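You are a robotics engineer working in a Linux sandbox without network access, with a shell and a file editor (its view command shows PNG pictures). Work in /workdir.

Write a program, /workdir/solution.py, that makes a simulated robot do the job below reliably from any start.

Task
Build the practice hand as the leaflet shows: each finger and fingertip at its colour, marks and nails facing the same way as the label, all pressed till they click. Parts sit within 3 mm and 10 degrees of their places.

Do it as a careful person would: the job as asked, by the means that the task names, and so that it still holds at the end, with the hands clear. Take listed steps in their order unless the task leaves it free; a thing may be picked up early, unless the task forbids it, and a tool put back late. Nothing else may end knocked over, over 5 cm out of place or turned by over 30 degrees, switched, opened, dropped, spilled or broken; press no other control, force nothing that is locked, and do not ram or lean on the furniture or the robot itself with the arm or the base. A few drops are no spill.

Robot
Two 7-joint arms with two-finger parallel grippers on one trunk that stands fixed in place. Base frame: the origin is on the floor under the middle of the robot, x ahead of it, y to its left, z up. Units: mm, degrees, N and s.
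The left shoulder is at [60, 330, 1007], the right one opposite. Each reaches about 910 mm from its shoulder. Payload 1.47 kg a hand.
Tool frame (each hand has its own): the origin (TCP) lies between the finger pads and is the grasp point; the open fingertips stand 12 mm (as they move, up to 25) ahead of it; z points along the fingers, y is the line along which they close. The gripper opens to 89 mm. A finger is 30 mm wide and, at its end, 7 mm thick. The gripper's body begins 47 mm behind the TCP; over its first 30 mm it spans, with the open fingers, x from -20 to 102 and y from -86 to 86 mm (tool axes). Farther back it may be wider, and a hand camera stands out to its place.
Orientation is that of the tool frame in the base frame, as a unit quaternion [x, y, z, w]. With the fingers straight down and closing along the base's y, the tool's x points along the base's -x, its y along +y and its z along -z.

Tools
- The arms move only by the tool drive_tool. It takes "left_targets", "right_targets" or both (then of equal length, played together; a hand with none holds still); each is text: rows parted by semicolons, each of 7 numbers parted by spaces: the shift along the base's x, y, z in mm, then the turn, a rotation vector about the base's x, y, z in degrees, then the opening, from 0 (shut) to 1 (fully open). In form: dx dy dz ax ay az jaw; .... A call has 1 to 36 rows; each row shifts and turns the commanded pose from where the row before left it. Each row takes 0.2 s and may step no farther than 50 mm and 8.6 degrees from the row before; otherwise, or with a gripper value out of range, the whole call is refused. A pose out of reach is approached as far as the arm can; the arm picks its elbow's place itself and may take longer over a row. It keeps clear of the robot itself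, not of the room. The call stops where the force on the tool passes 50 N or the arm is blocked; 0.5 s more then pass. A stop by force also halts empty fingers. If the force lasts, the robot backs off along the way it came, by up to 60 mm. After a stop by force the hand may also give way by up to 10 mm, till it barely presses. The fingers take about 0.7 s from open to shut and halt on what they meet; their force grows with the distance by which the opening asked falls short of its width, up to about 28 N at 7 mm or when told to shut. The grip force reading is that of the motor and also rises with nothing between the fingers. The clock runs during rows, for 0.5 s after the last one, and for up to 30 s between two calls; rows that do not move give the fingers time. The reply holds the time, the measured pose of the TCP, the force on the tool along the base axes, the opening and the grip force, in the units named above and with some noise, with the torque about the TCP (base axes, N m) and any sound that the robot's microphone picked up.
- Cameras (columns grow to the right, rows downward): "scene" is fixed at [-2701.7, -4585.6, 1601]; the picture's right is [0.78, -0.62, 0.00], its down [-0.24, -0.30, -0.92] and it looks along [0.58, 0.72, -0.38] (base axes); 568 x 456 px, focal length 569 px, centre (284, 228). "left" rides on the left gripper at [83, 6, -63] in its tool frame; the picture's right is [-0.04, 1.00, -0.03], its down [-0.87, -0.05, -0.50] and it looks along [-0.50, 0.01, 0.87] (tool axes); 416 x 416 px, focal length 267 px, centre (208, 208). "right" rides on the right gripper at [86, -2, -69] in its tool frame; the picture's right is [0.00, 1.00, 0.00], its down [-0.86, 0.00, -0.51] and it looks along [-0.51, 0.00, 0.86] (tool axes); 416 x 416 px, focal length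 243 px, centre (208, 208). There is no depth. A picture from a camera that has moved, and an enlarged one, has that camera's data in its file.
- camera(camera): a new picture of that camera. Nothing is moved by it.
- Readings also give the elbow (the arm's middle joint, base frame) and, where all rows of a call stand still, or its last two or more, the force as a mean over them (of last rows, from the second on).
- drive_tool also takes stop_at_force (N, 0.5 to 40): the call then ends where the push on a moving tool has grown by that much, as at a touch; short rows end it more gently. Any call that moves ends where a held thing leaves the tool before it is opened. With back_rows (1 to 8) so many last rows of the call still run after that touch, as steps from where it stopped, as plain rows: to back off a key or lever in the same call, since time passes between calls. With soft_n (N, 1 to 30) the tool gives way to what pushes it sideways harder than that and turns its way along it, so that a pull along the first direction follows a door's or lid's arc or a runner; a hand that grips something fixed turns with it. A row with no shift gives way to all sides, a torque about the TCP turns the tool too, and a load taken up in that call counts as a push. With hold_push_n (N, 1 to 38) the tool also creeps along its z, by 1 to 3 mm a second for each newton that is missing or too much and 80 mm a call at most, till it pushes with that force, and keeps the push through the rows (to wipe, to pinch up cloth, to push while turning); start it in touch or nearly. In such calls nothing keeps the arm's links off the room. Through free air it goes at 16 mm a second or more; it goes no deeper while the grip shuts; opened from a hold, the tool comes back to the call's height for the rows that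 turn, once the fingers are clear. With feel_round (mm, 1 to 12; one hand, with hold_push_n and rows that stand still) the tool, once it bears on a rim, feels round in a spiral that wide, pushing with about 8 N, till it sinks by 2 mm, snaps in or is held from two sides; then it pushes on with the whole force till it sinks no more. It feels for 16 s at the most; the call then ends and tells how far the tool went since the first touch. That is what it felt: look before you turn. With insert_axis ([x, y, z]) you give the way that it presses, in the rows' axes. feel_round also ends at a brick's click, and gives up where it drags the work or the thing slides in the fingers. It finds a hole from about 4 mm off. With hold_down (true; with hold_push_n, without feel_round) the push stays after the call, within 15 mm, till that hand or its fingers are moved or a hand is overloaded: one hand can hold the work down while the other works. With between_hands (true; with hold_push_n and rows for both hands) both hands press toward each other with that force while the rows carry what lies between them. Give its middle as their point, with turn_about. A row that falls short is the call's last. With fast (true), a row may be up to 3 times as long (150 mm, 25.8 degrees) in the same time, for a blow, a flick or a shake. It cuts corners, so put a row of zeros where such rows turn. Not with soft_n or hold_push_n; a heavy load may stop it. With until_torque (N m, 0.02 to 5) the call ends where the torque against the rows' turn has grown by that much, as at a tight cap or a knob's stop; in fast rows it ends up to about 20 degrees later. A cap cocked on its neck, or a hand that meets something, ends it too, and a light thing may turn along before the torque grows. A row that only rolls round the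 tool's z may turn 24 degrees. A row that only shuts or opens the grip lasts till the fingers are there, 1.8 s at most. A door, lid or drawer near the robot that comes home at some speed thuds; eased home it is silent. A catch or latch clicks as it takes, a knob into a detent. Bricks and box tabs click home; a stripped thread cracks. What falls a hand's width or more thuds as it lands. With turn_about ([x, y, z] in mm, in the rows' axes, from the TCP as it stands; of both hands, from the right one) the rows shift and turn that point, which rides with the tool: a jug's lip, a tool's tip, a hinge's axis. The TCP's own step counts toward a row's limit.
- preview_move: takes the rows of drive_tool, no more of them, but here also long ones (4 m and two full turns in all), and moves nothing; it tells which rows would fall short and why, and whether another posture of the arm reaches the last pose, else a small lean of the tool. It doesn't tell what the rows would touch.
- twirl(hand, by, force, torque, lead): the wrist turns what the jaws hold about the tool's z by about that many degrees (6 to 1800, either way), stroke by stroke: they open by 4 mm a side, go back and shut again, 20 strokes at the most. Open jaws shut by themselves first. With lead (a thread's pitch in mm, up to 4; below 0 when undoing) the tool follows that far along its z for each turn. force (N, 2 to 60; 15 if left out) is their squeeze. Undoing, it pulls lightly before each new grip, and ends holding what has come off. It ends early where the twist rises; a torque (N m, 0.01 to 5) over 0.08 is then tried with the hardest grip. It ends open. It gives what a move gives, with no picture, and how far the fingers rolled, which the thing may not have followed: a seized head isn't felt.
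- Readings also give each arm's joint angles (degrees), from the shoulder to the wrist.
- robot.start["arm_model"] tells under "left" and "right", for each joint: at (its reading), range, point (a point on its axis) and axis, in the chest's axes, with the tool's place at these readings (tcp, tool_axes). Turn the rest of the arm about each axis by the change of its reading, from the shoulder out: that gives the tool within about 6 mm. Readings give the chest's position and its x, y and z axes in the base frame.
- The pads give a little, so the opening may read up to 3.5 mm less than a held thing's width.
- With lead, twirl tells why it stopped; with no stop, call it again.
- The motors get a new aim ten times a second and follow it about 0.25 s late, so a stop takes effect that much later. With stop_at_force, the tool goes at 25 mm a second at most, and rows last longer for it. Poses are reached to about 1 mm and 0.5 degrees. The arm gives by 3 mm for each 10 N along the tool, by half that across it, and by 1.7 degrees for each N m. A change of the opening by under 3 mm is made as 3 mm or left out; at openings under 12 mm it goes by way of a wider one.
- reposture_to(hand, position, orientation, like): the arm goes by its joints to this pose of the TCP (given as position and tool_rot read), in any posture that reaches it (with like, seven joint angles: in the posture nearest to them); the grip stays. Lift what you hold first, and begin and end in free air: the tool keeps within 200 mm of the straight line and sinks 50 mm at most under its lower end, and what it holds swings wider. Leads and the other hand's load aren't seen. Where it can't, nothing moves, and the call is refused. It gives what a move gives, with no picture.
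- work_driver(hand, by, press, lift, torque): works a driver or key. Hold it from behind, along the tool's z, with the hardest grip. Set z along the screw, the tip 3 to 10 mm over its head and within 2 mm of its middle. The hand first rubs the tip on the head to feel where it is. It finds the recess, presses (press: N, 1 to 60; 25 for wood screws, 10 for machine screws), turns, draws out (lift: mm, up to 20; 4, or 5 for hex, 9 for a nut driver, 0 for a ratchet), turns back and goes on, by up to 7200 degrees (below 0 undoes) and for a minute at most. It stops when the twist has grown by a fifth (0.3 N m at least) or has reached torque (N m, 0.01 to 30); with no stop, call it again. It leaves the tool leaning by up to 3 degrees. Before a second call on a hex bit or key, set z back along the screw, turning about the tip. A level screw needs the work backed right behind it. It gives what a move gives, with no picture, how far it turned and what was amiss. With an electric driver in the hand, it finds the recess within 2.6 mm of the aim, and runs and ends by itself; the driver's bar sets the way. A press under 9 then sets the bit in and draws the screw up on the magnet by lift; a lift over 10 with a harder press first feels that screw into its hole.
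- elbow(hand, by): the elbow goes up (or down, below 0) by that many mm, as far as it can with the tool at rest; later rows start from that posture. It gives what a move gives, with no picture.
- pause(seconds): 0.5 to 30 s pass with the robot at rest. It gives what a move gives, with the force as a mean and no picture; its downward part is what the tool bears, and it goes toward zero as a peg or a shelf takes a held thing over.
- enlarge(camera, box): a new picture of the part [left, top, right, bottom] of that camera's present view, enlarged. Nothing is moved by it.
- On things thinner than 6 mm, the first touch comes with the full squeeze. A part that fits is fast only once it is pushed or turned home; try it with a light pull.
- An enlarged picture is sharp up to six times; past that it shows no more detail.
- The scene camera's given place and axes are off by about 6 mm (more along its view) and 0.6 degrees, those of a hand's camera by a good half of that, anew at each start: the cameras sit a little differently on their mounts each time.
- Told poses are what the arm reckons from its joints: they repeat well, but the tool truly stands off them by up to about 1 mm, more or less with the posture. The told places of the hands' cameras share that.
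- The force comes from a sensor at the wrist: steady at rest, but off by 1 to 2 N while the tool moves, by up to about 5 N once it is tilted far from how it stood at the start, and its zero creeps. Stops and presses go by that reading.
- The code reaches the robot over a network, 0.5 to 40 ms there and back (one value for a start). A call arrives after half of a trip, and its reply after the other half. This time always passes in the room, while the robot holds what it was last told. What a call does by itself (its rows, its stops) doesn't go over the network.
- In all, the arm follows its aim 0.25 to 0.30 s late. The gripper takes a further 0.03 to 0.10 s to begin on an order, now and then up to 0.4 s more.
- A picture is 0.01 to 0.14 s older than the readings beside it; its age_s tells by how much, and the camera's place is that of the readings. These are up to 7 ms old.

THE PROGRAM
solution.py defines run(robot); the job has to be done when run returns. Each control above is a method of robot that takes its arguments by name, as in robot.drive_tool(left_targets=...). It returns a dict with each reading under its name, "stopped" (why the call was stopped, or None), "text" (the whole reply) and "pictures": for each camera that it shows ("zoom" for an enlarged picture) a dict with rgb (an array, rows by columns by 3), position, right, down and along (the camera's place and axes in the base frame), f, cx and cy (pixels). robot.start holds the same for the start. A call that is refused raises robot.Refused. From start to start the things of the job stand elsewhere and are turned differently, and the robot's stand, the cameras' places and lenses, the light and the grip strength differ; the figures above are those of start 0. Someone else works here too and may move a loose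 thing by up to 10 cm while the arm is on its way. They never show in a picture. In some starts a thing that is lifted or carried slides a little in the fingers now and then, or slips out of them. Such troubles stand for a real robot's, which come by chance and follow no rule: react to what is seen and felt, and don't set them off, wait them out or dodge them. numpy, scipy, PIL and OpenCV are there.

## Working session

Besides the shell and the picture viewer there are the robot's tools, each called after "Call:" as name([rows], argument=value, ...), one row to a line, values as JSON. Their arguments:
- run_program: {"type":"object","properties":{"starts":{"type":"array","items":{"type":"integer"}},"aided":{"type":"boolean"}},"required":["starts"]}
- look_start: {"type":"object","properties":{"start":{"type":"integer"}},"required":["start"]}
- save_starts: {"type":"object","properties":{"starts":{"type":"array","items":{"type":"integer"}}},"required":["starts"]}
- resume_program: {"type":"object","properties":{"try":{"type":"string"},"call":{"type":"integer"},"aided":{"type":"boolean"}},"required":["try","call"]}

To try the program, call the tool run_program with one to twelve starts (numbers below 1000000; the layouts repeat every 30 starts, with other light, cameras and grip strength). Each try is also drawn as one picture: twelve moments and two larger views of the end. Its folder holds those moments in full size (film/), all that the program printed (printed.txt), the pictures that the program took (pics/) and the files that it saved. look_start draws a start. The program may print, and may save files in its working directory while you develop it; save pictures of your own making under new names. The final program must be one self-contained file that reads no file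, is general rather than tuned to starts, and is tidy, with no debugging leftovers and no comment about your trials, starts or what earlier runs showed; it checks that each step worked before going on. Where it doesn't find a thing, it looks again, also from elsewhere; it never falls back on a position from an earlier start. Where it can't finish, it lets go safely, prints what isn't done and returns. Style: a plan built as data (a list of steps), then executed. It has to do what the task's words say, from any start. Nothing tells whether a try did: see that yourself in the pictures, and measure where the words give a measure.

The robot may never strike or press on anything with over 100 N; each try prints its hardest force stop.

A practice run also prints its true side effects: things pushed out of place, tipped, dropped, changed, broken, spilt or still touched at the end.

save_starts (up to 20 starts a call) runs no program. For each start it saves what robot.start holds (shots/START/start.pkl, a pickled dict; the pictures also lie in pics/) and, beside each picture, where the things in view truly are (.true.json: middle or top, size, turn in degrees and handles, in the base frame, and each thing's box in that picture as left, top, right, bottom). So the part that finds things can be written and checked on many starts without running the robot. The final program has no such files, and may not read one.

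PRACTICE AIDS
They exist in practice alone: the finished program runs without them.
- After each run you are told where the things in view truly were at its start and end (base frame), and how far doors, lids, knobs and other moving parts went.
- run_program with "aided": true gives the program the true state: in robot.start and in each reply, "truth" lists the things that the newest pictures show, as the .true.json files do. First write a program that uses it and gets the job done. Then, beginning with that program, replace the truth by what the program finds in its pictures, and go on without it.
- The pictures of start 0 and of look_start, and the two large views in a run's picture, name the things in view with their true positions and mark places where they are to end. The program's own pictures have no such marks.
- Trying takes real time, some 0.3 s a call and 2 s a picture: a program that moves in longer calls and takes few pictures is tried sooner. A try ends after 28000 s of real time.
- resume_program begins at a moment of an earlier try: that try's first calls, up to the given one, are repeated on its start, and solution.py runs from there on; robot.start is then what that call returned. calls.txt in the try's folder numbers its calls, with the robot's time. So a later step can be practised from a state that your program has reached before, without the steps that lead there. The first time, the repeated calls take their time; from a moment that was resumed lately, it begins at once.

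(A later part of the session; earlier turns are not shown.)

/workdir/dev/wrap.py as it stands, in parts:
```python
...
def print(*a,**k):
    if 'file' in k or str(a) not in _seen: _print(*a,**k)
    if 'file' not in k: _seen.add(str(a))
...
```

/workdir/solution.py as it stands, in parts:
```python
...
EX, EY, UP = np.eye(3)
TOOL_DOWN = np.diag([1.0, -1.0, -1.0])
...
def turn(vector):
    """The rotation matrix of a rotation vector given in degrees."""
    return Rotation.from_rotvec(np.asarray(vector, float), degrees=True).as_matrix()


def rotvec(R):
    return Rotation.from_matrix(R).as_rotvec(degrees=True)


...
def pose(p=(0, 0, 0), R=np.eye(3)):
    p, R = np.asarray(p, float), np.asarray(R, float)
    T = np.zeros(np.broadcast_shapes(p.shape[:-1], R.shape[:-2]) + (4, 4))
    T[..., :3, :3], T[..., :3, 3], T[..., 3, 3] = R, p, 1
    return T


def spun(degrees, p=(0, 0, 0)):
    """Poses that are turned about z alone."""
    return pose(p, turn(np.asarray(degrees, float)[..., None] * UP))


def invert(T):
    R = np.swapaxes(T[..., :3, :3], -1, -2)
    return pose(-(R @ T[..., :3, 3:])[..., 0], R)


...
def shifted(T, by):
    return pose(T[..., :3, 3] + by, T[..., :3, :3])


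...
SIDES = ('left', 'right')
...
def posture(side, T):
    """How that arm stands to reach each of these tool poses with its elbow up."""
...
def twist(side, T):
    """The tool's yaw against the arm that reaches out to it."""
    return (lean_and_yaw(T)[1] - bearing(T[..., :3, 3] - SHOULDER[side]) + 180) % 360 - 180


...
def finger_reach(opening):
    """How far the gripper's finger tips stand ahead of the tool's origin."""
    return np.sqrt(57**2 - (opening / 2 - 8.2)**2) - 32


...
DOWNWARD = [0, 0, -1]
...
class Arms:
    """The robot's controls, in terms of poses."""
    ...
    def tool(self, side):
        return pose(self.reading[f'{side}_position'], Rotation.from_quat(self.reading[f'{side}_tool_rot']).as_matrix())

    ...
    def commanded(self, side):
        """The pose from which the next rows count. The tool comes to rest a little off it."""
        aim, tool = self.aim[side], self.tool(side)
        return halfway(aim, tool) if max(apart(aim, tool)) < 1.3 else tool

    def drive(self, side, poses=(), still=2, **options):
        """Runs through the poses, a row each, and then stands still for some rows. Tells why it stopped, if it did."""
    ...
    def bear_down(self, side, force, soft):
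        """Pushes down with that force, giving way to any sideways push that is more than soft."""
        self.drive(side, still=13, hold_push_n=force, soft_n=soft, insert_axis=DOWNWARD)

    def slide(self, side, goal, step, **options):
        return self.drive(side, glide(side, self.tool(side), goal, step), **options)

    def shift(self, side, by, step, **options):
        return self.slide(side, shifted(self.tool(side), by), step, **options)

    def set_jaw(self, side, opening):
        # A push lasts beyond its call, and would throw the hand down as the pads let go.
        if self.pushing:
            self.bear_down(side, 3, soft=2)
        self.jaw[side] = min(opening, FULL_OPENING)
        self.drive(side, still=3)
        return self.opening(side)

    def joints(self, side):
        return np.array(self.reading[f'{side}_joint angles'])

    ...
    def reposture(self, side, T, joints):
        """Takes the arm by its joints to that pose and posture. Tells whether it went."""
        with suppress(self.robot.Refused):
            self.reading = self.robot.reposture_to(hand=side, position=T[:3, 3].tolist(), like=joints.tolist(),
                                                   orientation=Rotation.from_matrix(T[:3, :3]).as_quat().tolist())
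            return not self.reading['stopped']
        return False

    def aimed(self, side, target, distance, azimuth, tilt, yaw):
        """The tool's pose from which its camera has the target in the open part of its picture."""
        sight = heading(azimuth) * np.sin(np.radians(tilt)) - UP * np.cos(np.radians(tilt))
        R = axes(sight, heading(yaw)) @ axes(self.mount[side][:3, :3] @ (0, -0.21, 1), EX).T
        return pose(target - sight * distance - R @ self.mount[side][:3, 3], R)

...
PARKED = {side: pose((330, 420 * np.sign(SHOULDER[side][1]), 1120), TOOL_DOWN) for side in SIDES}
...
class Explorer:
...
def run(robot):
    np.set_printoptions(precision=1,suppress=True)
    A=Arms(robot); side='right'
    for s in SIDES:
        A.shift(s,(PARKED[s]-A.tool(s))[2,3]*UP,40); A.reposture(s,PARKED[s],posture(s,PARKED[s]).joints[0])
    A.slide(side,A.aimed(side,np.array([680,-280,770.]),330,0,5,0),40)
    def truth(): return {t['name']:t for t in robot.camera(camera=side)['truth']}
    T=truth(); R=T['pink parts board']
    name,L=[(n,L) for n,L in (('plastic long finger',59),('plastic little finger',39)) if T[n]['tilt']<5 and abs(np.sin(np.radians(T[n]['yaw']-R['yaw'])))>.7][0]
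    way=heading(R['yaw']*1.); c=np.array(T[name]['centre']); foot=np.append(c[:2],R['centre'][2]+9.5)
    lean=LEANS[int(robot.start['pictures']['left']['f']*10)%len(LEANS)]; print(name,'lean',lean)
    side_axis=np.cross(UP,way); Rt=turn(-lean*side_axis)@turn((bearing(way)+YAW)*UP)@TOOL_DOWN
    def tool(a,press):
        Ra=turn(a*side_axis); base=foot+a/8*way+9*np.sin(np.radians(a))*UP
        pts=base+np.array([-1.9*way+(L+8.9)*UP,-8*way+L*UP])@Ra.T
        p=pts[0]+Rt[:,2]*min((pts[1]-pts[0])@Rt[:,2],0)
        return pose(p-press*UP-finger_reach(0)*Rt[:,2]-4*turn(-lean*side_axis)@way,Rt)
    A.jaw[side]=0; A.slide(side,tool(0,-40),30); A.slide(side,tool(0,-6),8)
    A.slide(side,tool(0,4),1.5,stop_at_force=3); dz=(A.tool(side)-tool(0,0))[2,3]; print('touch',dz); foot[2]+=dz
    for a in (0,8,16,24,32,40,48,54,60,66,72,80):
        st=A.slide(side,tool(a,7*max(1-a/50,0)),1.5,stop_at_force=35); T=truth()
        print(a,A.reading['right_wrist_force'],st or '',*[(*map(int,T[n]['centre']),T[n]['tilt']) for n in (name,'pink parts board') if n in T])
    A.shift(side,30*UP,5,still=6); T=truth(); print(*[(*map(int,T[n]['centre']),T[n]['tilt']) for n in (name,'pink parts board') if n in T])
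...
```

```bash
cd /workdir; cat src/c_shapes.py | tail -40; cat dev/wrap.py; cat dev/ed.py; ls; ls runs 2>/dev/null | tail -5
```

```text
    return [(material, tube(rings)), (material, lid(rings[-1])), (material, lid(rings[0][::-1]))]


def prism(material, rings):
    rings = np.array(rings)
    return [(material, sheet(rings[:, [k - 1, k]])) for k in range(4)] + solid(material, rings)[1:]


def block(material, low, high):
    (x, y, _), (half_x, half_y, _) = np.add(low, high) / 2, np.subtract(high, low) / 2
    return prism(material, [rectangle(z, half_x, half_y, x, y) for z in (low[2], high[2])])


def peg(material, half_x, half_y, root, end, chamfer, x=0, y=0):
    way = 1 if end > root else -1
    return prism(material, [rectangle(z, half_x - cut, half_y - cut, x, y)
                            for z, cut in ((root, 0), (end - way * chamfer, 0), (end, chamfer))][::way])


def arc(z, radius, half_angle, y=0, steps=9):
    """A level arc on the front side."""
    return radius * heading(np.linspace(-half_angle, half_angle, steps) - 90) + [0, y, z]


def finger_reach(opening):
    """How far the gripper's finger tips stand ahead of the tool's origin."""
    return np.sqrt(57**2 - (opening / 2 - 8.2)**2) - 32


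def finger_boxes(opening):
    """The gripper's fingers as boxes in the tool's frame, two of each: pads, their mounts, then the links."""
    tip, gap = finger_reach(opening), opening / 2 + 0.5
    boxes = [((-14.8, gap, tip - 38), (14.8, gap + 7.5, tip)), ((-8, gap + 7, tip - 60), (8, gap + 13.7, tip - 10)),
             ((-10, gap + 3, tip - 60), (10, gap + 17, tip - 31)), ((-10, gap + 4, -50), (10, gap + 30, tip - 44)),
             ((-10, 14, -60), (10, 54 + 0.36 * opening, tip - 56))]
    return np.sort([np.multiply(box, (1, side, 1)) for box in boxes for side in (1, -1)], 1)


def boxes_shape(boxes):
    return Shape([('black', np.concatenate([face for box in boxes for _, face in block('black', *box)]))])


# ================= DEV WRAPPER
import pickle, time, traceback, os, resource
_print=print; _seen=set()
def print(*a,**k):
    if 'file' in k or str(a) not in _seen: _print(*a,**k)
    if 'file' not in k: _seen.add(str(a))
np.set_printoptions(precision=1,suppress=True,linewidth=200)
Arms.force=lambda s,side: np.array(s.reading[side+'_wrist_force'])
_L=open('log.txt','w'); _TR=open('trace.txt','w'); _B=[None]; _N=[0,0]
def log(*a): print('%5.0f c%d'%(_B[0].arms.reading['t'],_N[1]),*a,file=_L,flush=True)
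def _p(T): return 'None' if T is None else '%s z%s yaw%.0f'%(T[:3,3],(T[:3,2]*100).round().astype(int),bearing(T[:3,0]))
def _d(A,B): D=invert(A)@B; return 'd%s r%s'%(D[:3,3],rotvec(D[:3,:3]))
def _wrap(cls,name,after=None,before=None):
    f=getattr(cls,name)
    def g(self,*a,**k):
        b=before(self,*a,**k) if before else None
        r=f(self,*a,**k)
        if after: after(self,r,b,*a,**k)
        return r
    g.__name__=name; setattr(cls,name,g)
class _Count:
    def __init__(s,r): s.r=r; s.start=r.start; s.Refused=r.Refused
    def __getattr__(s,n):
        def g(**k):
            try: r=getattr(s.r,n)(**k)
            except s.Refused as e: log('   REFUSED',n,str(e)[:200],np.round(k.get('like',0))); raise
            _N[1]+=1
            h=[l for l in r['text'].splitlines() if 'heard' in l or 'reach' in l]
            if h: log('   !',str(h)[:200])
            if n in('drive_tool','reposture_to'):
                sd='left' if 'left_targets' in k or k.get('hand')=='left' else 'right'
                print(_N[1],n[:5],sd,r[sd+'_position'],np.round(r[sd+'_joint angles']).astype(int),r[sd+'_wrist_force'],r[sd+'_opening'],file=_TR,flush=True)
            if n=='reposture_to' and _N[1]>8: log('   REPOSTURE',np.round(k['like']).astype(int),'got',np.round(r[sd+'_joint angles']).astype(int),r[sd+'_position'],r['stopped'] or '')
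            if n=='enlarge': _T.clear(); _T.update({t['name']:t for t in (r.get('truth') or []) if isinstance(t,dict) and 'name' in t})
            if n=='drive_tool' and r['stopped'] and k.get('stop_at_force')!=3.5: log('   STOP',k.get('stop_at_force'),r['stopped'][:150])
            return r
        return g
_T={}
_TN={'rack':'pink parts board','stand':'practice hand stand','palm':'plastic palm','red finger':'plastic thumb','yellow finger':'plastic index finger','teal finger':'plastic long finger','purple finger':'plastic ring finger','pink finger':'plastic little finger',**{c+' tip':c+' fingertip' for c in COLOURS}}
def _err(th,T):
    t=_T.get(_TN.get(th.name))
    try: return '' if t is None or T is None or th.kind=='stand' else 'err%s'%(point(T,th.shape.middle)-t['centre']).round().astype(int)
    except Exception: return ''
def _init(self,r,b,robot): _B[0]=self; self.arms.robot=_Count(robot)
_wrap(Explorer,'__init__',_init)
def _state():
    B=_B[0]; S=B.scene
    return dict(table=S.table,things={n:(t.pose,t.fitted) for n,t in S.things.items()},held=S.held and S.held.name,hold=B.hold and (B.hold.side,B.hold.grip.pose,B.hold.grip.width),
        clutter=S.clutter.astype(np.int16),litter=cv2.imencode('.png',np.maximum(S.litter,S.brushes).astype(np.uint8))[1],inland=(S.inland[0,0],S.inland[100,0],S.inland[0,100]),white=B.white,correction=B.arms.correction,mount=B.arms.mount,busy=B.busy,call=_N[1],jaw=B.arms.jaw,
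        lens={s:(v.f,v.centre) for s,v in B.arms.lens.items()})
def _pic(self,v,b,*a):
    _N[0]+=1; v.n=_N[0]
    d=dict(side=v.side,tool=v.tool,opening=v.opening,pic=dict(rgb=v.rgb,f=v.f,cx=v.centre[0]+.5,cy=v.centre[1]+.5,position=v.told[:3,3],along=v.told[:3,2],right=v.told[:3,0]))
    d['truth']=dict(_T)
    if _B[0].scene: d['state']=_state()
    pickle.dump(d,open('v%03d.pkl'%v.n,'wb'))
_wrap(Arms,'picture',_pic)
_wrap(Scene,'accept',lambda s,r,b,th,T,q,l: log('  see v%d'%_N[0],th.name,'%.2f'%q,'' if r else 'REJECTED',_d(b,T) if b is not None and T is not None else _p(T),_err(th,T)),lambda s,th,T,q,l: th.pose)
_wrap(Scene,'settle',lambda s,r,b,th,T,*a,**k: th is s.held and log('  inhand v%d %.2f'%(_N[0],r[1]),_d(T,r[0]),_err(th,r[0])))
_wrap(Scene,'refine',lambda s,r,b,base,v: log('  refine',base.name,_d(b,base.pose)),lambda s,base,v: base.pose)
def _lean(T): return 'lean %.0f'%norm(lean_and_yaw(T)[0])
_wrap(Route,'first_grip',lambda s,r,b,*a: log(' grip',r[0],'w%.0f'%r[1].width,_lean(s.stops[0]@r[1].pose),'twist %.0f'%twist(r[0],s.stops[0]@r[1].pose),'padend',point(r[1].pose,25*UP),'total %.1f'%(s.take[0]+s.onward).min()))
_wrap(Route,'next_stop',lambda s,r,b,side,g,*a: log(' next',r[0],_p(r[1]),_lean(r[1]@g.pose),'twist %.0f'%twist(side,r[1]@g.pose),'cam','low' if (r[1]@g.pose)[2,0]<0 else 'high'))
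_wrap(Builder,'feel_down',lambda s,r,b,side,T,**k: log('  feel',None if r is None else round(r,1),k,'off',(s.arms.tool(side)-T)[:3,3],'F',s.arms.force(side)))
_wrap(Arms,'set_jaw',lambda s,r,b,side,o: log('  jaw %.0f -> %.1f'%(o,r),'F',s.force(side)))
_wrap(Arms,'drive',lambda s,r,b,side,*a,**k: ('hold_push_n' in k or r and 'stop_at_force' not in k) and log('  push',k.get('hold_push_n'),r or '','moved',(s.tool(side)-b)[:3,3],'%.1fdeg'%apart(b,s.tool(side))[1],'F',s.force(side),'op',s.opening(side)),lambda s,side,*a,**k: s.tool(side))
_wrap(Explorer,'hunt',None,lambda s,th,c: log(' HUNT',th.name,c))
_wrap(Builder,'fit_part',lambda s,r,b,n: log('DONE',n),lambda s,n: (log('PART',n),pickle.dump(_state(),open('s_%s.pkl'%n.replace(' ','_'),'wb'))))
_wrap(Builder,'push',lambda s,r,b,k: log(' PUSHED',k.thing.name,k.by,k.thing.middle-b),lambda s,k: k.thing.middle)
_wrap(Setback,'__init__',lambda s,r,b,m: log('SETBACK',m))
_co=Builder.carry_out
def _co2(s,*a):
    try: return _co(s,*a)
    except Lost: raise
    except Exception: print(traceback.format_exc()[-900:]); raise
Builder.carry_out=_co2
_run=run
def run(robot):
    t=time.time()
    try: _run(robot)
    except Exception: print(traceback.format_exc()[-900:])
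    print('real %.0fs cpu %.0fs %.0fMB'%(time.time()-t,time.process_time(),resource.getrusage(0).ru_maxrss/1e3))
def _lal(s,r,b,*a):
    if s.hold and levering_ways(s.scene,s.scene.held):
        sd=s.hold.side; R=s.arms.reading
        log('   LEVER F',R[sd+'_wrist_force'],'M',R[sd+'_torque'],R[sd+'_opening'],_lean(s.arms.tool(sd)),[(t['centre'],t['tilt']) for t in (_T.get(_TN[n]) for n in (s.scene.held.name,'rack')) if t])
_wrap(Builder,'look_at_load',_lal)
import glob
def sub(f,a,b):
    f=glob.glob(f'/workdir/src/{f}_*.py')[0] if len(f)==1 else f
    s=open(f).read(); assert s.count(a)==1,(f,s.count(a),a[:60]); open(f,'w').write(s.replace(a,b))
def span(f,a,z,b):
    "replace from a up to (not including) z"
    f=glob.glob(f'/workdir/src/{f}_*.py')[0] if len(f)==1 else f
    s=open(f).read(); assert s.count(a)==1,(f,s.count(a),a[:60]); i=s.index(a); j=s.index(z,i+1) if z else len(s); open(f,'w').write(s[:i]+b+s[j:])
dev
log.txt
pics
runs
shots
solution.py
src
start0
trace.txt
050_start89
051_start82
051_start88
052_start82
052_start88
```

```bash
cd /workdir; cat > dev/x_wig.py <<'EOF'


def run(robot):
    np.set_printoptions(precision=2,suppress=True)
    A=Arms(robot); side='right'
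    for s in SIDES:
        A.shift(s,(PARKED[s]-A.tool(s))[2,3]*UP,40); A.reposture(s,PARKED[s],posture(s,PARKED[s]).joints[0])
    A.slide(side,A.aimed(side,np.array([680,-280,770.]),330,0,5,0),40)
    def truth(): return {t['name']:t for t in robot.camera(camera=side)['truth']}
    T=truth(); R=T['pink parts board']
    name,L=[(n,L) for n,L in (('plastic long finger',59),('plastic little finger',39)) if T[n]['tilt']<5 and abs(np.sin(np.radians(T[n]['yaw']-R['yaw'])))>.7][0]
    c=np.array(T[name]['centre']); F=spun(R['yaw']*1.,np.append(c[:2],R['centre'][2]+9.5)); R0=np.array(R['centre'])
    low=max(L-24,22)
    G=min([spun(s)@pose((0,0,low+finger_reach(17)),TOOL_DOWN) for s in (90,-90)],key=lambda G:abs(twist(side,F@G)))
    print(name,'twist',twist(side,F@G),'cam',G[1,0],'rack',R['centre'],R['yaw'])
    def tell(w,st=''):
        r=A.reading; f,m=np.array(r['right_wrist_force'])@F[:3,:3],np.array(r['right_torque'])@F[:3,:3]; P=invert(F)@A.tool(side)@invert(G); T=truth()
        print(w,'F',f.round(),'M',m,'op',r['right_opening'],'base',P[:3,3].round(1),rotvec(P[:3,:3]).round(),(st or '')[:40],
              *[((np.array(T[n]['centre'])-o).dot(F[:3,:3]).round().tolist(),T[n]['tilt']) for n,o in ((name,c),('pink parts board',R0)) if n in T])
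    A.jaw[side]=34; A.slide(side,shifted(F@G,70*UP),30); A.slide(side,F@G,8,stop_at_force=8); A.set_jaw(side,0); tell('gripped')
    def about(R,p,n,rise=0,**k):
        S=invert(F)@A.commanded(side)
        return A.drive(side,[F@pose(np.add(p,s*rise*UP),turn(s*R))@shifted(S,-np.array(p)) for s in np.arange(1,n+1)/n],**k)
    def push(n): return dict(hold_push_n=n,insert_axis=DOWNWARD)
    SEQ(A,side,about,push,tell,G)
    A.bear_down(side,2,soft=2); tell('eased')
    st=A.shift(side,8*UP,1.5,stop_at_force=8,still=4); tell('lift',st)
    A.slide(side,shifted(A.tool(side),-8*UP),1.5,stop_at_force=5)
EOF
cat src/[a-l]*.py dev/x_wig.py > solution.py; cat >> solution.py <<'EOF'
def SEQ(A,side,about,push,tell,G):
    A.drive(side,still=8,**push(18)); tell('pressed')
    for k in range(3): tell('tilt',about(16*EY,(9,0,0),10,**push(18)))
    for k in range(2): tell('back',about(-24*EY,(0,0,-1),10,**push(8)))
    for k in range(2): tell('cross',about(17*EX*G[1,0],(0,0,-1),10,**push(12)))
EOF
```

```text
(no output)
```

Call:
run_program(starts=[82,88], aided=true)

```text
start 82: the program ran to its end; ended at 51 s after 31 calls; force stops 0; side effects: ph little is still touched; picture: runs/053_start82/film.png
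truly, at the start (base frame, mm): practice hand stand middle [679.0, -3.0, 792.0], turned 144.0 degrees; plastic palm middle [729.0, 217.0, 791.0], turned 60.0 degrees; plastic thumb middle [659.0, -216.0, 783.0], turned -16.0 degrees; plastic index finger middle [779.0, -203.0, 777.0], turned 125.0 degrees; plastic long finger middle [684.0, -345.0, 816.0], turned -97.0 degrees; plastic ring finger middle [703.0, -196.0, 813.0], turned 85.0 degrees; plastic little finger middle [696.0, -246.0, 806.0], turned 173.0 degrees; red fingertip middle [576.0, -254.0, 783.0], turned -179.0 degrees; yellow fingertip middle [633.0, -383.0, 777.0], turned -100.0 degrees; teal fingertip middle [581.0, -170.0, 783.0], turned -118.0 degrees; purple fingertip middle [591.0, -136.0, 783.0], turned -5.0 degrees; pink fingertip middle [617.0, -236.0, 792.0], turned -97.0 degrees; pink parts board middle [657.0, -241.0, 778.0], turned -97.0 degrees; grey parts board middle [747.0, 168.0, 778.0], turned -104.0 degrees
truly, at the end (base frame, mm): practice hand stand middle [679.0, -3.0, 792.0], turned 144.0 degrees; plastic palm middle [729.0, 217.0, 791.0], turned 60.0 degrees; plastic thumb middle [671.0, -218.0, 783.0], turned -10.0 degrees; plastic index finger middle [779.0, -203.0, 777.0], turned 125.0 degrees; plastic long finger middle [681.0, -342.0, 816.0], turned -96.0 degrees; plastic ring finger middle [697.0, -193.0, 813.0], turned 86.0 degrees; plastic little finger middle [691.0, -240.0, 808.0], turned 174.0 degrees; teal fingertip middle [575.0, -169.0, 783.0], turned -118.0 degrees; purple fingertip middle [584.0, -135.0, 783.0], turned -4.0 degrees; pink fingertip middle [611.0, -234.0, 792.0], turned -96.0 degrees; pink parts board middle [651.0, -238.0, 778.0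], turned -96.0 degrees; gel brush middle [820.0, -142.0, 773.0], turned -100.0 degrees; cotton pad middle [836.0, -359.0, 772.0], its own corners [[809.0, -327.0, 771.0], [804.0, -376.0, 771.0], [863.0, -391.0, 772.0], [868.0, -341.0, 772.0]], 100% lying open; gel brush middle [853.0, -146.0, 773.0], turned -96.0 degrees; gel brush middle [887.0, -151.0, 773.0], turned -97.0 degrees; cotton pad middle [827.0, -427.0, 772.0], its own corners [[795.0, -400.0, 771.0], [799.0, -450.0, 771.0], [859.0, -454.0, 771.0], [856.0, -404.0, 771.0]], 100% lying open
plastic little finger twist -14.523820438638637 cam 1.0 rack [657.0, -241.0, 778.0] -97.0
gripped F [-1. -2. -0.] M [0.09 0.04 0.  ] op 17.0 base [-0.4 -0.3 -0.2] [0. 0. 0.]  ([1.0, 0.0, 0.0], 0) ([0.0, 0.0, 0.0], 0)
pressed F [  2. -13.  18.] M [-0.23 -0.09 -0.01] op 17.0 base [-0.5  0.1 -0.2] [0. 0. 0.]  ([-0.0, 1.0, 0.0], 0) ([0.0, 0.0, 0.0], 0)
tilt F [ -2. -10.  18.] M [-0.03 -0.15  0.04] op 19.2 base [-4.1  0.9  0. ] [ 1. 16.  1.]  ([3.0, 1.0, 0.0], 7) ([1.0, 0.0, 0.0], 0)
tilt F [-5. -6. 16.] M [0.08 0.07 0.02] op 21.1 base [-6.2  1.4  2.6] [ 1. 32.  1.]  ([8.0, 2.0, 1.0], 17) ([1.0, 1.0, 0.0], 0)
tilt F [-7. -5. 22.] M [-0.1  -2.37 -0.06] op 21.5 base [-2.5  2.6 19.3] [ 1. 44.  1.]  ([15.0, 3.0, 15.0], 27) ([3.0, 2.0, 14.0], 6)
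back F [ 7. -3.  8.] M [-0.04 -0.08 -0.03] op 17.8 base [0.5 2.3 0.4] [ 1. 23. -0.]  ([10.0, 2.0, 2.0], 20) ([2.0, 2.0, 0.0], 0)
back F [ 6. -1.  9.] M [-0.01 -0.26  0.09] op 17.8 base [-1.   3.1 -0.9] [ 1. -1. -0.]  ([-1.0, 3.0, 3.0], 1) ([-0.0, 2.0, 0.0], 0)
cross F [ 5.  8. 12.] M [ 0.22 -0.16  0.01] op 17.8 base [-3.1  9.6 -0.2] [19. -0. -0.]  ([-2.0, 3.0, 3.0], 2) ([-0.0, 2.0, 0.0], 0)
cross F [ 3.  9. 11.] M [ 0.36 -0.08 -0.01] op 17.8 base [-4.9  9.3  2.4] [36.  0. -0.]  ([-5.0, -4.0, 2.0], 2) ([-1.0, -4.0, 0.0], 0)
eased F [0. 1. 2.] M [ 0.13  0.02 -0.01] op 17.8 base [-5.3  9.1  1.8] [36. -0.  0.]  ([-6.0, -4.0, 2.0], 3) ([-1.0, -4.0, 0.0], 0)
lift F [ 1. -0. -5.] M [0.11 0.1  0.05] op 17.8 base [-6.   7.5  4.6] [35. -1.  0.]  ([-5.0, -6.0, 5.0], 3) ([-2.0, -6.0, 2.0], 1)

start 88: the program ran to its end; ended at 51 s after 31 calls; force stops 0; side effects: ph long is still touched; picture: runs/053_start88/film.png
truly, at the start (base frame, mm): practice hand stand middle [666.0, -2.0, 790.0], turned -43.0 degrees; plastic palm middle [719.0, 117.0, 829.0], turned -14.0 degrees; plastic thumb middle [597.0, -231.0, 775.0], turned 143.0 degrees; plastic index finger middle [803.0, -142.0, 781.0], turned 48.0 degrees; plastic long finger middle [726.0, -353.0, 814.0], turned -8.0 degrees; plastic ring finger middle [746.0, -205.0, 811.0], turned -98.0 degrees; plastic little finger middle [710.0, -249.0, 781.0], turned -29.0 degrees; red fingertip middle [694.0, -300.0, 781.0], turned -119.0 degrees; yellow fingertip middle [637.0, -196.0, 781.0], turned 157.0 degrees; teal fingertip middle [641.0, -116.0, 781.0], turned 104.0 degrees; purple fingertip middle [663.0, -322.0, 781.0], turned 18.0 degrees; pink fingertip middle [670.0, -231.0, 781.0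], turned -151.0 degrees; pink parts board middle [700.0, -249.0, 776.0], turned -98.0 degrees
truly, at the end (base frame, mm): practice hand stand middle [666.0, -2.0, 790.0], turned -43.0 degrees; plastic palm middle [719.0, 117.0, 829.0], turned -14.0 degrees; plastic thumb middle [592.0, -230.0, 775.0], turned 158.0 degrees; plastic index finger middle [854.0, -205.0, 775.0], turned 130.0 degrees; plastic long finger middle [710.0, -347.0, 819.0], turned -10.0 degrees; plastic ring finger middle [736.0, -203.0, 811.0], turned -100.0 degrees; plastic little finger middle [691.0, -242.0, 782.0], turned 147.0 degrees; red fingertip middle [680.0, -296.0, 781.0], turned -121.0 degrees; yellow fingertip middle [627.0, -190.0, 781.0], turned 154.0 degrees; teal fingertip middle [634.0, -110.0, 781.0], turned 102.0 degrees; purple fingertip middle [648.0, -317.0, 781.0], turned 15.0 degrees; pink fingertip middle [659.0, -227.0, 781.0], turned -153.0 degrees; pink parts board middle [687.0, -245.0, 776.0], turned -100.0 degrees; cotton pad middle [872.0, -336.0, 771.0], its own corners [[845.0, -304.0, 770.0], [840.0, -353.0, 770.0], [899.0, -368.0, 770.0], [904.0, -318.0, 770.0]], 100% lying open; cotton pad middle [863.0, -404.0, 770.0], its own corners [[831.0, -377.0, 770.0], [835.0, -427.0, 770.0], [895.0, -431.0, 770.0], [892.0, -381.0, 770.0]], 100% lying open; acetone dispenser middle [956.0, -404.0, 807.0], turned -81.0 degrees
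truly, parts that move: acetone pump slides from 0 (shut) to 8 (open) mm: -0 at the start, -0 to -0 on the way, -0 at the end
plastic long finger twist -6.022102976268997 cam 1.0 rack [700.0, -249.0, 776.0] -98.0
gripped F [1. 0. 0.] M [-0.03  0.05  0.  ] op 17.2 base [0.7 0.3 0.5] [ 0. -0. -0.]  ([0.0, 0.0, 0.0], 0) ([0.0, 0.0, 0.0], 0)
pressed F [ 3. -9. 17.] M [-0.23  0.02  0.02] op 17.2 base [0.6 0.8 0.4] [ 0. -0. -0.]  ([0.0, 0.0, 0.0], 0) ([0.0, 0.0, 0.0], 0)
tilt F [-2. -7. 16.] M [-0.13 -0.25  0.04] op 18.3 base [-2.   1.8  1.3] [ 0. 15.  0.]  ([7.0, 1.0, 0.0], 11) ([-0.0, 1.0, 0.0], 0)
tilt F [-3. -4. 15.] M [-0.05 -0.5   0.03] op 19.1 base [-1.2  2.4  4.9] [ 1. 31.  0.]  ([15.0, 1.0, 1.0], 25) ([1.0, 1.0, 4.0], 2)
tilt F [-0. -4. 16.] M [-0.11 -0.34  0.08] op 19.1 base [ 2.7  2.8 10.2] [ 0. 47.  0.]  ([25.0, 1.0, 1.0], 40) ([2.0, 1.0, 15.0], 6)
back F [ 6. -2.  9.] M [-0.11 -0.02  0.08] op 17.6 base [3.4 2.9 3.9] [ 0. 24. -0.]  ([15.0, 2.0, 3.0], 25) ([-0.0, 2.0, 0.0], 0)
back F [ 4. -2.  8.] M [-0.06 -0.24  0.07] op 17.6 base [-0.2  2.7  4.4] [ 0. -1. -0.]  ([-1.0, 2.0, 6.0], 0) ([-0.0, 2.0, 0.0], 0)
cross F [ 2. 10. 11.] M [ 0.21 -0.02 -0.04] op 17.6 base [-1.9  9.4  5.8] [19. -0. -0.]  ([-3.0, -2.0, 6.0], 3) ([0.0, -1.0, 0.0], 0)
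cross F [ 2.  9. 11.] M [ 0.22 -0.06 -0.05] op 17.6 base [-2.8  5.8 10.4] [36. -0. -1.]  ([-4.0, -16.0, 5.0], 2) ([-2.0, -11.0, 0.0], 0)
eased F [0. 3. 2.] M [ 0.02 -0.01 -0.02] op 17.6 base [-2.7  5.8  9.9] [35. -1. -1.]  ([-4.0, -16.0, 5.0], 2) ([-2.0, -12.0, 0.0], 0)
lift F [ 0.  0. -3.] M [-0.05  0.02 -0.05] op 17.6 base [-3.   4.  14.4] [34. -1. -1.]  ([-4.0, -17.0, 10.0], 2) ([-2.0, -13.0, 3.0], 1)
```

```bash
cd /workdir; sed -i 's/low=max(L-24,22)/low=max(L-34,12)/; s/SEQ(A,side,about,push,tell,G)/SEQ(A,side,about,push,tell,G,F,L)/' dev/x_wig.py; cat src/[a-l]*.py dev/x_wig.py > solution.py; cat >> solution.py <<'EOF'
def SEQ(A,side,about,push,tell,G,F,L):
    for k in range(2): tell('tilt',about(17*EY,(9,0,0),10,**push(25)))
    A.set_jaw(side,27); tell('open')
    A.shift(side,-50*A.tool(side)[:3,2],10)
    def at(a): return F@pose(a/8*EX+9*np.sin(np.radians(a))*UP,turn(a*EY))
    H=min([pose((0,0,L-8),turn(-50*EY))@spun(s)@pose((0,0,finger_reach(17)-11),TOOL_DOWN) for s in (0,180)],key=lambda H:abs(twist(side,at(30)@H)))
    A.jaw[side]=34; A.slide(side,shifted(at(30)@H,50*UP),20); A.slide(side,at(30)@H,5,stop_at_force=5); tell('there'); A.set_jaw(side,0); tell('shut')
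    for a in (36,44,52,60,68,76): tell('%d'%a,A.slide(side,shifted(at(a)@H,-4*UP*min(1,(76-a)/24)),1.5,stop_at_force=30))
    A.bear_down=lambda *a,**k: None
EOF
```

```text
(no output)
```

Call:
run_program(starts=[82,88], aided=true)

```text
start 82: the program ran to its end; ended at 58 s after 39 calls; force stops 0; side effects: ph right is still touched; picture: runs/054_start82/film.png
truly, at the start (base frame, mm): practice hand stand middle [679.0, -3.0, 792.0], turned 144.0 degrees; plastic palm middle [729.0, 217.0, 791.0], turned 60.0 degrees; plastic thumb middle [659.0, -216.0, 783.0], turned -16.0 degrees; plastic index finger middle [779.0, -203.0, 777.0], turned 125.0 degrees; plastic long finger middle [684.0, -345.0, 816.0], turned -97.0 degrees; plastic ring finger middle [703.0, -196.0, 813.0], turned 85.0 degrees; plastic little finger middle [696.0, -246.0, 806.0], turned 173.0 degrees; red fingertip middle [576.0, -254.0, 783.0], turned -179.0 degrees; yellow fingertip middle [633.0, -383.0, 777.0], turned -100.0 degrees; teal fingertip middle [581.0, -170.0, 783.0], turned -118.0 degrees; purple fingertip middle [591.0, -136.0, 783.0], turned -5.0 degrees; pink fingertip middle [617.0, -236.0, 792.0], turned -97.0 degrees; pink parts board middle [657.0, -241.0, 778.0], turned -97.0 degrees; grey parts board middle [747.0, 168.0, 778.0], turned -104.0 degrees
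truly, at the end (base frame, mm): practice hand stand middle [679.0, -3.0, 792.0], turned 144.0 degrees; plastic palm middle [729.0, 217.0, 791.0], turned 60.0 degrees; plastic thumb middle [659.0, -225.0, 783.0], turned -17.0 degrees; plastic index finger middle [779.0, -203.0, 777.0], turned 125.0 degrees; plastic long finger middle [684.0, -354.0, 816.0], turned -98.0 degrees; plastic ring finger middle [703.0, -205.0, 813.0], turned 84.0 degrees; plastic little finger middle [696.0, -268.0, 808.0], turned 173.0 degrees; red fingertip middle [577.0, -262.0, 783.0], turned -179.0 degrees; teal fingertip middle [583.0, -178.0, 783.0], turned -118.0 degrees; purple fingertip middle [593.0, -144.0, 783.0], turned -5.0 degrees; pink fingertip middle [618.0, -244.0, 792.0], turned -97.0 degrees; pink parts board middle [658.0, -250.0, 778.0], turned -97.0 degrees; cotton pad middle [836.0, -359.0, 772.0], its own corners [[809.0, -327.0, 771.0], [804.0, -376.0, 771.0], [863.0, -391.0, 772.0], [868.0, -341.0, 772.0]], 100% lying open; cotton pad middle [827.0, -427.0, 772.0], its own corners [[795.0, -400.0, 771.0], [799.0, -450.0, 771.0], [859.0, -454.0, 771.0], [856.0, -404.0, 771.0]], 100% lying open; gel brush middle [820.0, -142.0, 773.0], turned -100.0 degrees; gel brush middle [853.0, -146.0, 773.0], turned -96.0 degrees
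plastic little finger twist -14.523820438638637 cam 1.0 rack [657.0, -241.0, 778.0] -97.0
gripped F [-1. -0. -0.] M [ 0.06  0.03 -0.01] op 17.8 base [-0.3  0.5  0.2] [-0. -0. -0.]  ([0.0, 0.0, 0.0], 0) ([0.0, 0.0, 0.0], 0)
tilt F [ -0. -11.  23.] M [-0.06 -0.48  0.01] op 20.0 base [-2.6  1.8  0.2] [ 1. 16.  0.]  ([4.0, 0.0, 0.0], 9) ([0.0, 0.0, 0.0], 0)
tilt F [-3. -9. 22.] M [ 0.07 -0.25 -0.02] op 23.3 base [-4.5  2.7  1.9] [ 1. 34.  1.]  ([8.0, 1.0, 1.0], 20) ([0.0, 0.0, 0.0], 0)
open F [ 0. -1. -0.] M [ 0.1   0.1  -0.06] op 26.3 base [1.1 0.8 2.4] [-0. 29. -0.]  ([11.0, 0.0, 2.0], 25) ([1.0, -1.0, 0.0], 0)
there F [-0. -0. -0.] M [-0.01 -0.04  0.  ] op 33.7 base [28.1 -0.2  9.4] [-16. -16.  89.]  ([13.0, -0.0, 2.0], 24) ([3.0, -1.0, 0.0], 0)
shut F [-0. -1.  0.] M [ 0.03 -0.04  0.01] op 17.8 base [28.1 -0.4  9.5] [-16. -16.  89.]  ([13.0, 1.0, 2.0], 24) ([3.0, -1.0, 0.0], 0)
36 F [ 0. -5.  6.] M [-0.06 -0.03  0.03] op 17.8 base [27.6  0.   7.4] [-11. -11.  90.]  ([13.0, 1.0, 1.0], 26) ([3.0, -1.0, 0.0], 0)
44 F [-1. -6. 10.] M [-0.14  0.04  0.02] op 17.8 base [26.1 -0.3  5.4] [-5. -4. 90.]  ([14.0, 1.0, 1.0], 27) ([3.0, -1.0, 0.0], 0)
52 F [-5. -8. 16.] M [-0.14  0.43  0.07] op 17.8 base [25.1  0.5  3. ] [ 2.  2. 90.]  ([15.0, 1.0, 1.0], 29) ([3.0, 0.0, 0.0], 0)
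60 F [-10.  -7.  19.] M [-0.08  0.6   0.11] op 17.8 base [24.3  0.4  1.4] [ 8.  8. 90.]  ([16.0, 1.0, 1.0], 31) ([3.0, 0.0, 0.0], 0)
68 F [-7. -3. 15.] M [0.02 0.39 0.02] op 15.9 base [35.1  2.  -5.1] [14. 13. 89.]  ([24.0, 3.0, 1.0], 34) ([9.0, 2.0, 0.0], 0)
76 F [-2. -2. 14.] M [ 0.04  0.12 -0.07] op 0.0 base [36.   0.7 -6.5] [20. 20. 88.]  ([22.0, 3.0, 2.0], 30) ([9.0, 2.0, 0.0], 0)
eased F [-2. -2. 14.] M [ 0.04  0.12 -0.07] op 0.0 base [36.   0.7 -6.5] [20. 20. 88.]  ([22.0, 3.0, 2.0], 30) ([9.0, 2.0, 0.0], 0)
lift F [ 1. -1.  1.] M [ 0.04  0.1  -0.05] op 0.0 base [36.4  1.  -5.4] [20. 20. 88.] stopped in row 2 (right hand): the force ([22.0, 3.0, 2.0], 30) ([9.0, 2.0, 0.0], 0)

start 88: the program ran to its end; ended at 63 s after 39 calls; force stops 0; side effects: ph long is still touched; picture: runs/054_start88/film.png
truly, at the start (base frame, mm): practice hand stand middle [666.0, -2.0, 790.0], turned -43.0 degrees; plastic palm middle [719.0, 117.0, 829.0], turned -14.0 degrees; plastic thumb middle [597.0, -231.0, 775.0], turned 143.0 degrees; plastic index finger middle [803.0, -142.0, 781.0], turned 48.0 degrees; plastic long finger middle [726.0, -353.0, 814.0], turned -8.0 degrees; plastic ring finger middle [746.0, -205.0, 811.0], turned -98.0 degrees; plastic little finger middle [710.0, -249.0, 781.0], turned -29.0 degrees; red fingertip middle [694.0, -300.0, 781.0], turned -119.0 degrees; yellow fingertip middle [637.0, -196.0, 781.0], turned 157.0 degrees; teal fingertip middle [641.0, -116.0, 781.0], turned 104.0 degrees; purple fingertip middle [663.0, -322.0, 781.0], turned 18.0 degrees; pink fingertip middle [670.0, -231.0, 781.0], turned -151.0 degrees; pink parts board middle [700.0, -249.0, 776.0], turned -98.0 degrees
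truly, at the end (base frame, mm): practice hand stand middle [666.0, -2.0, 790.0], turned -43.0 degrees; plastic palm middle [719.0, 117.0, 829.0], turned -14.0 degrees; plastic thumb middle [597.0, -231.0, 775.0], turned 143.0 degrees; plastic long finger middle [722.0, -390.0, 808.0], turned -4.0 degrees; plastic ring finger middle [749.0, -207.0, 811.0], turned -98.0 degrees; plastic little finger middle [710.0, -250.0, 782.0], turned 21.0 degrees; red fingertip middle [696.0, -301.0, 781.0], turned -120.0 degrees; yellow fingertip middle [640.0, -197.0, 781.0], turned 156.0 degrees; teal fingertip middle [643.0, -117.0, 781.0], turned 103.0 degrees; purple fingertip middle [664.0, -323.0, 781.0], turned 17.0 degrees; pink fingertip middle [672.0, -233.0, 781.0], turned -151.0 degrees; cotton pad middle [863.0, -404.0, 770.0], its own corners [[831.0, -377.0, 770.0], [835.0, -427.0, 770.0], [895.0, -431.0, 770.0], [892.0, -381.0, 770.0]], 100% lying open; pink parts board middle [702.0, -250.0, 776.0], turned -98.0 degrees; cotton pad middle [872.0, -336.0, 771.0], its own corners [[845.0, -304.0, 770.0], [840.0, -353.0, 770.0], [899.0, -368.0, 770.0], [904.0, -318.0, 770.0]], 100% lying open; acetone dispenser middle [956.0, -404.0, 807.0], turned -81.0 degrees; gel brush middle [891.0, -123.0, 771.0], turned -96.0 degrees
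truly, parts that move: acetone pump slides from 0 (shut) to 8 (open) mm: -0 at the start, -0 to -0 on the way, -0 at the end
plastic long finger twist -6.022102976268997 cam 1.0 rack [700.0, -249.0, 776.0] -98.0
gripped F [ 1. -0.  0.] M [-0.01  0.08  0.  ] op 17.6 base [ 0.5  0.3 -0.2] [ 0. -0.  0.]  ([0.0, 0.0, 0.0], 0) ([0.0, 0.0, 0.0], 0)
tilt F [ -1. -10.  23.] M [-0.12 -0.45  0.04] op 19.1 base [-1.6  2.3  0.3] [ 1. 16.  0.]  ([7.0, 1.0, 0.0], 12) ([-0.0, 1.0, 0.0], 0)
tilt F [-2. -7. 23.] M [-0.06 -0.43  0.05] op 21.1 base [-1.8  3.6  3.2] [ 1. 33.  1.]  ([16.0, 1.0, 0.0], 26) ([-0.0, 1.0, 2.0], 1)
open F [ 0.  0. -0.] M [-0.03  0.05  0.01] op 26.5 base [1.5 2.3 3. ] [ 1. 31. -0.]  ([17.0, 1.0, 1.0], 28) ([-0.0, 1.0, 0.0], 0)
there F [ 0.  0. -0.] M [-0.02  0.02  0.01] op 34.3 base [42.  -1.  14.2] [-16. -15.  89.]  ([17.0, 1.0, 1.0], 28) ([-0.0, 1.0, 0.0], 0)
shut F [0. 1. 1.] M [-0.03  0.02 -0.01] op 17.6 base [41.3 -0.1 14.7] [-16. -16.  89.]  ([16.0, 0.0, 1.0], 28) ([-0.0, 1.0, 0.0], 0)
36 F [-2. -1.  6.] M [-0.07  0.07 -0.01] op 17.6 base [40.8 -0.1 11.9] [-11. -11.  90.]  ([18.0, 1.0, 0.0], 30) ([-0.0, 1.0, 0.0], 0)
44 F [-6. -4. 11.] M [-0.11  0.37  0.08] op 17.6 base [39.7  0.4  8.2] [-4. -4. 90.]  ([20.0, 1.0, 0.0], 34) ([-0.0, 1.0, 0.0], 0)
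52 F [-9. -5. 20.] M [-0.23  0.58  0.07] op 17.6 base [40.7  1.1  4.4] [ 2.  2. 90.]  ([24.0, 1.0, -2.0], 41) ([1.0, 1.0, 0.0], 0)
60 F [-10.  -4.  23.] M [-0.18  0.74  0.15] op 17.6 base [44.6  1.7 -1.2] [ 8.  8. 90.]  ([31.0, 2.0, -5.0], 52) ([1.0, 2.0, 2.0], 1)
68 F [0. 0. 0.] M [-0.06  0.03  0.01] op 17.2 base [ 58.   -3.6 -27.5] [12. 13. 89.]  ([46.0, -3.0, -23.0], 106) ([1.0, 2.0, 0.0], 0)
76 F [ 0.  0. -0.] M [-0.04  0.07  0.02] op 17.2 base [ 44.   -0.2 -12. ] [20. 21. 88.]  ([37.0, 0.0, -6.0], 116) ([1.0, 2.0, 0.0], 0)
eased F [ 0.  0. -0.] M [-0.04  0.07  0.02] op 17.2 base [ 44.   -0.2 -12. ] [20. 21. 88.]  ([37.0, 0.0, -6.0], 116) ([1.0, 2.0, 0.0], 0)
lift F [ 0.  0. -0.] M [-0.06  0.03  0.02] op 17.2 base [43.8  0.1 -4.3] [20. 21. 88.]  ([37.0, 0.0, 2.0], 116) ([1.0, 2.0, 0.0], 0)
```

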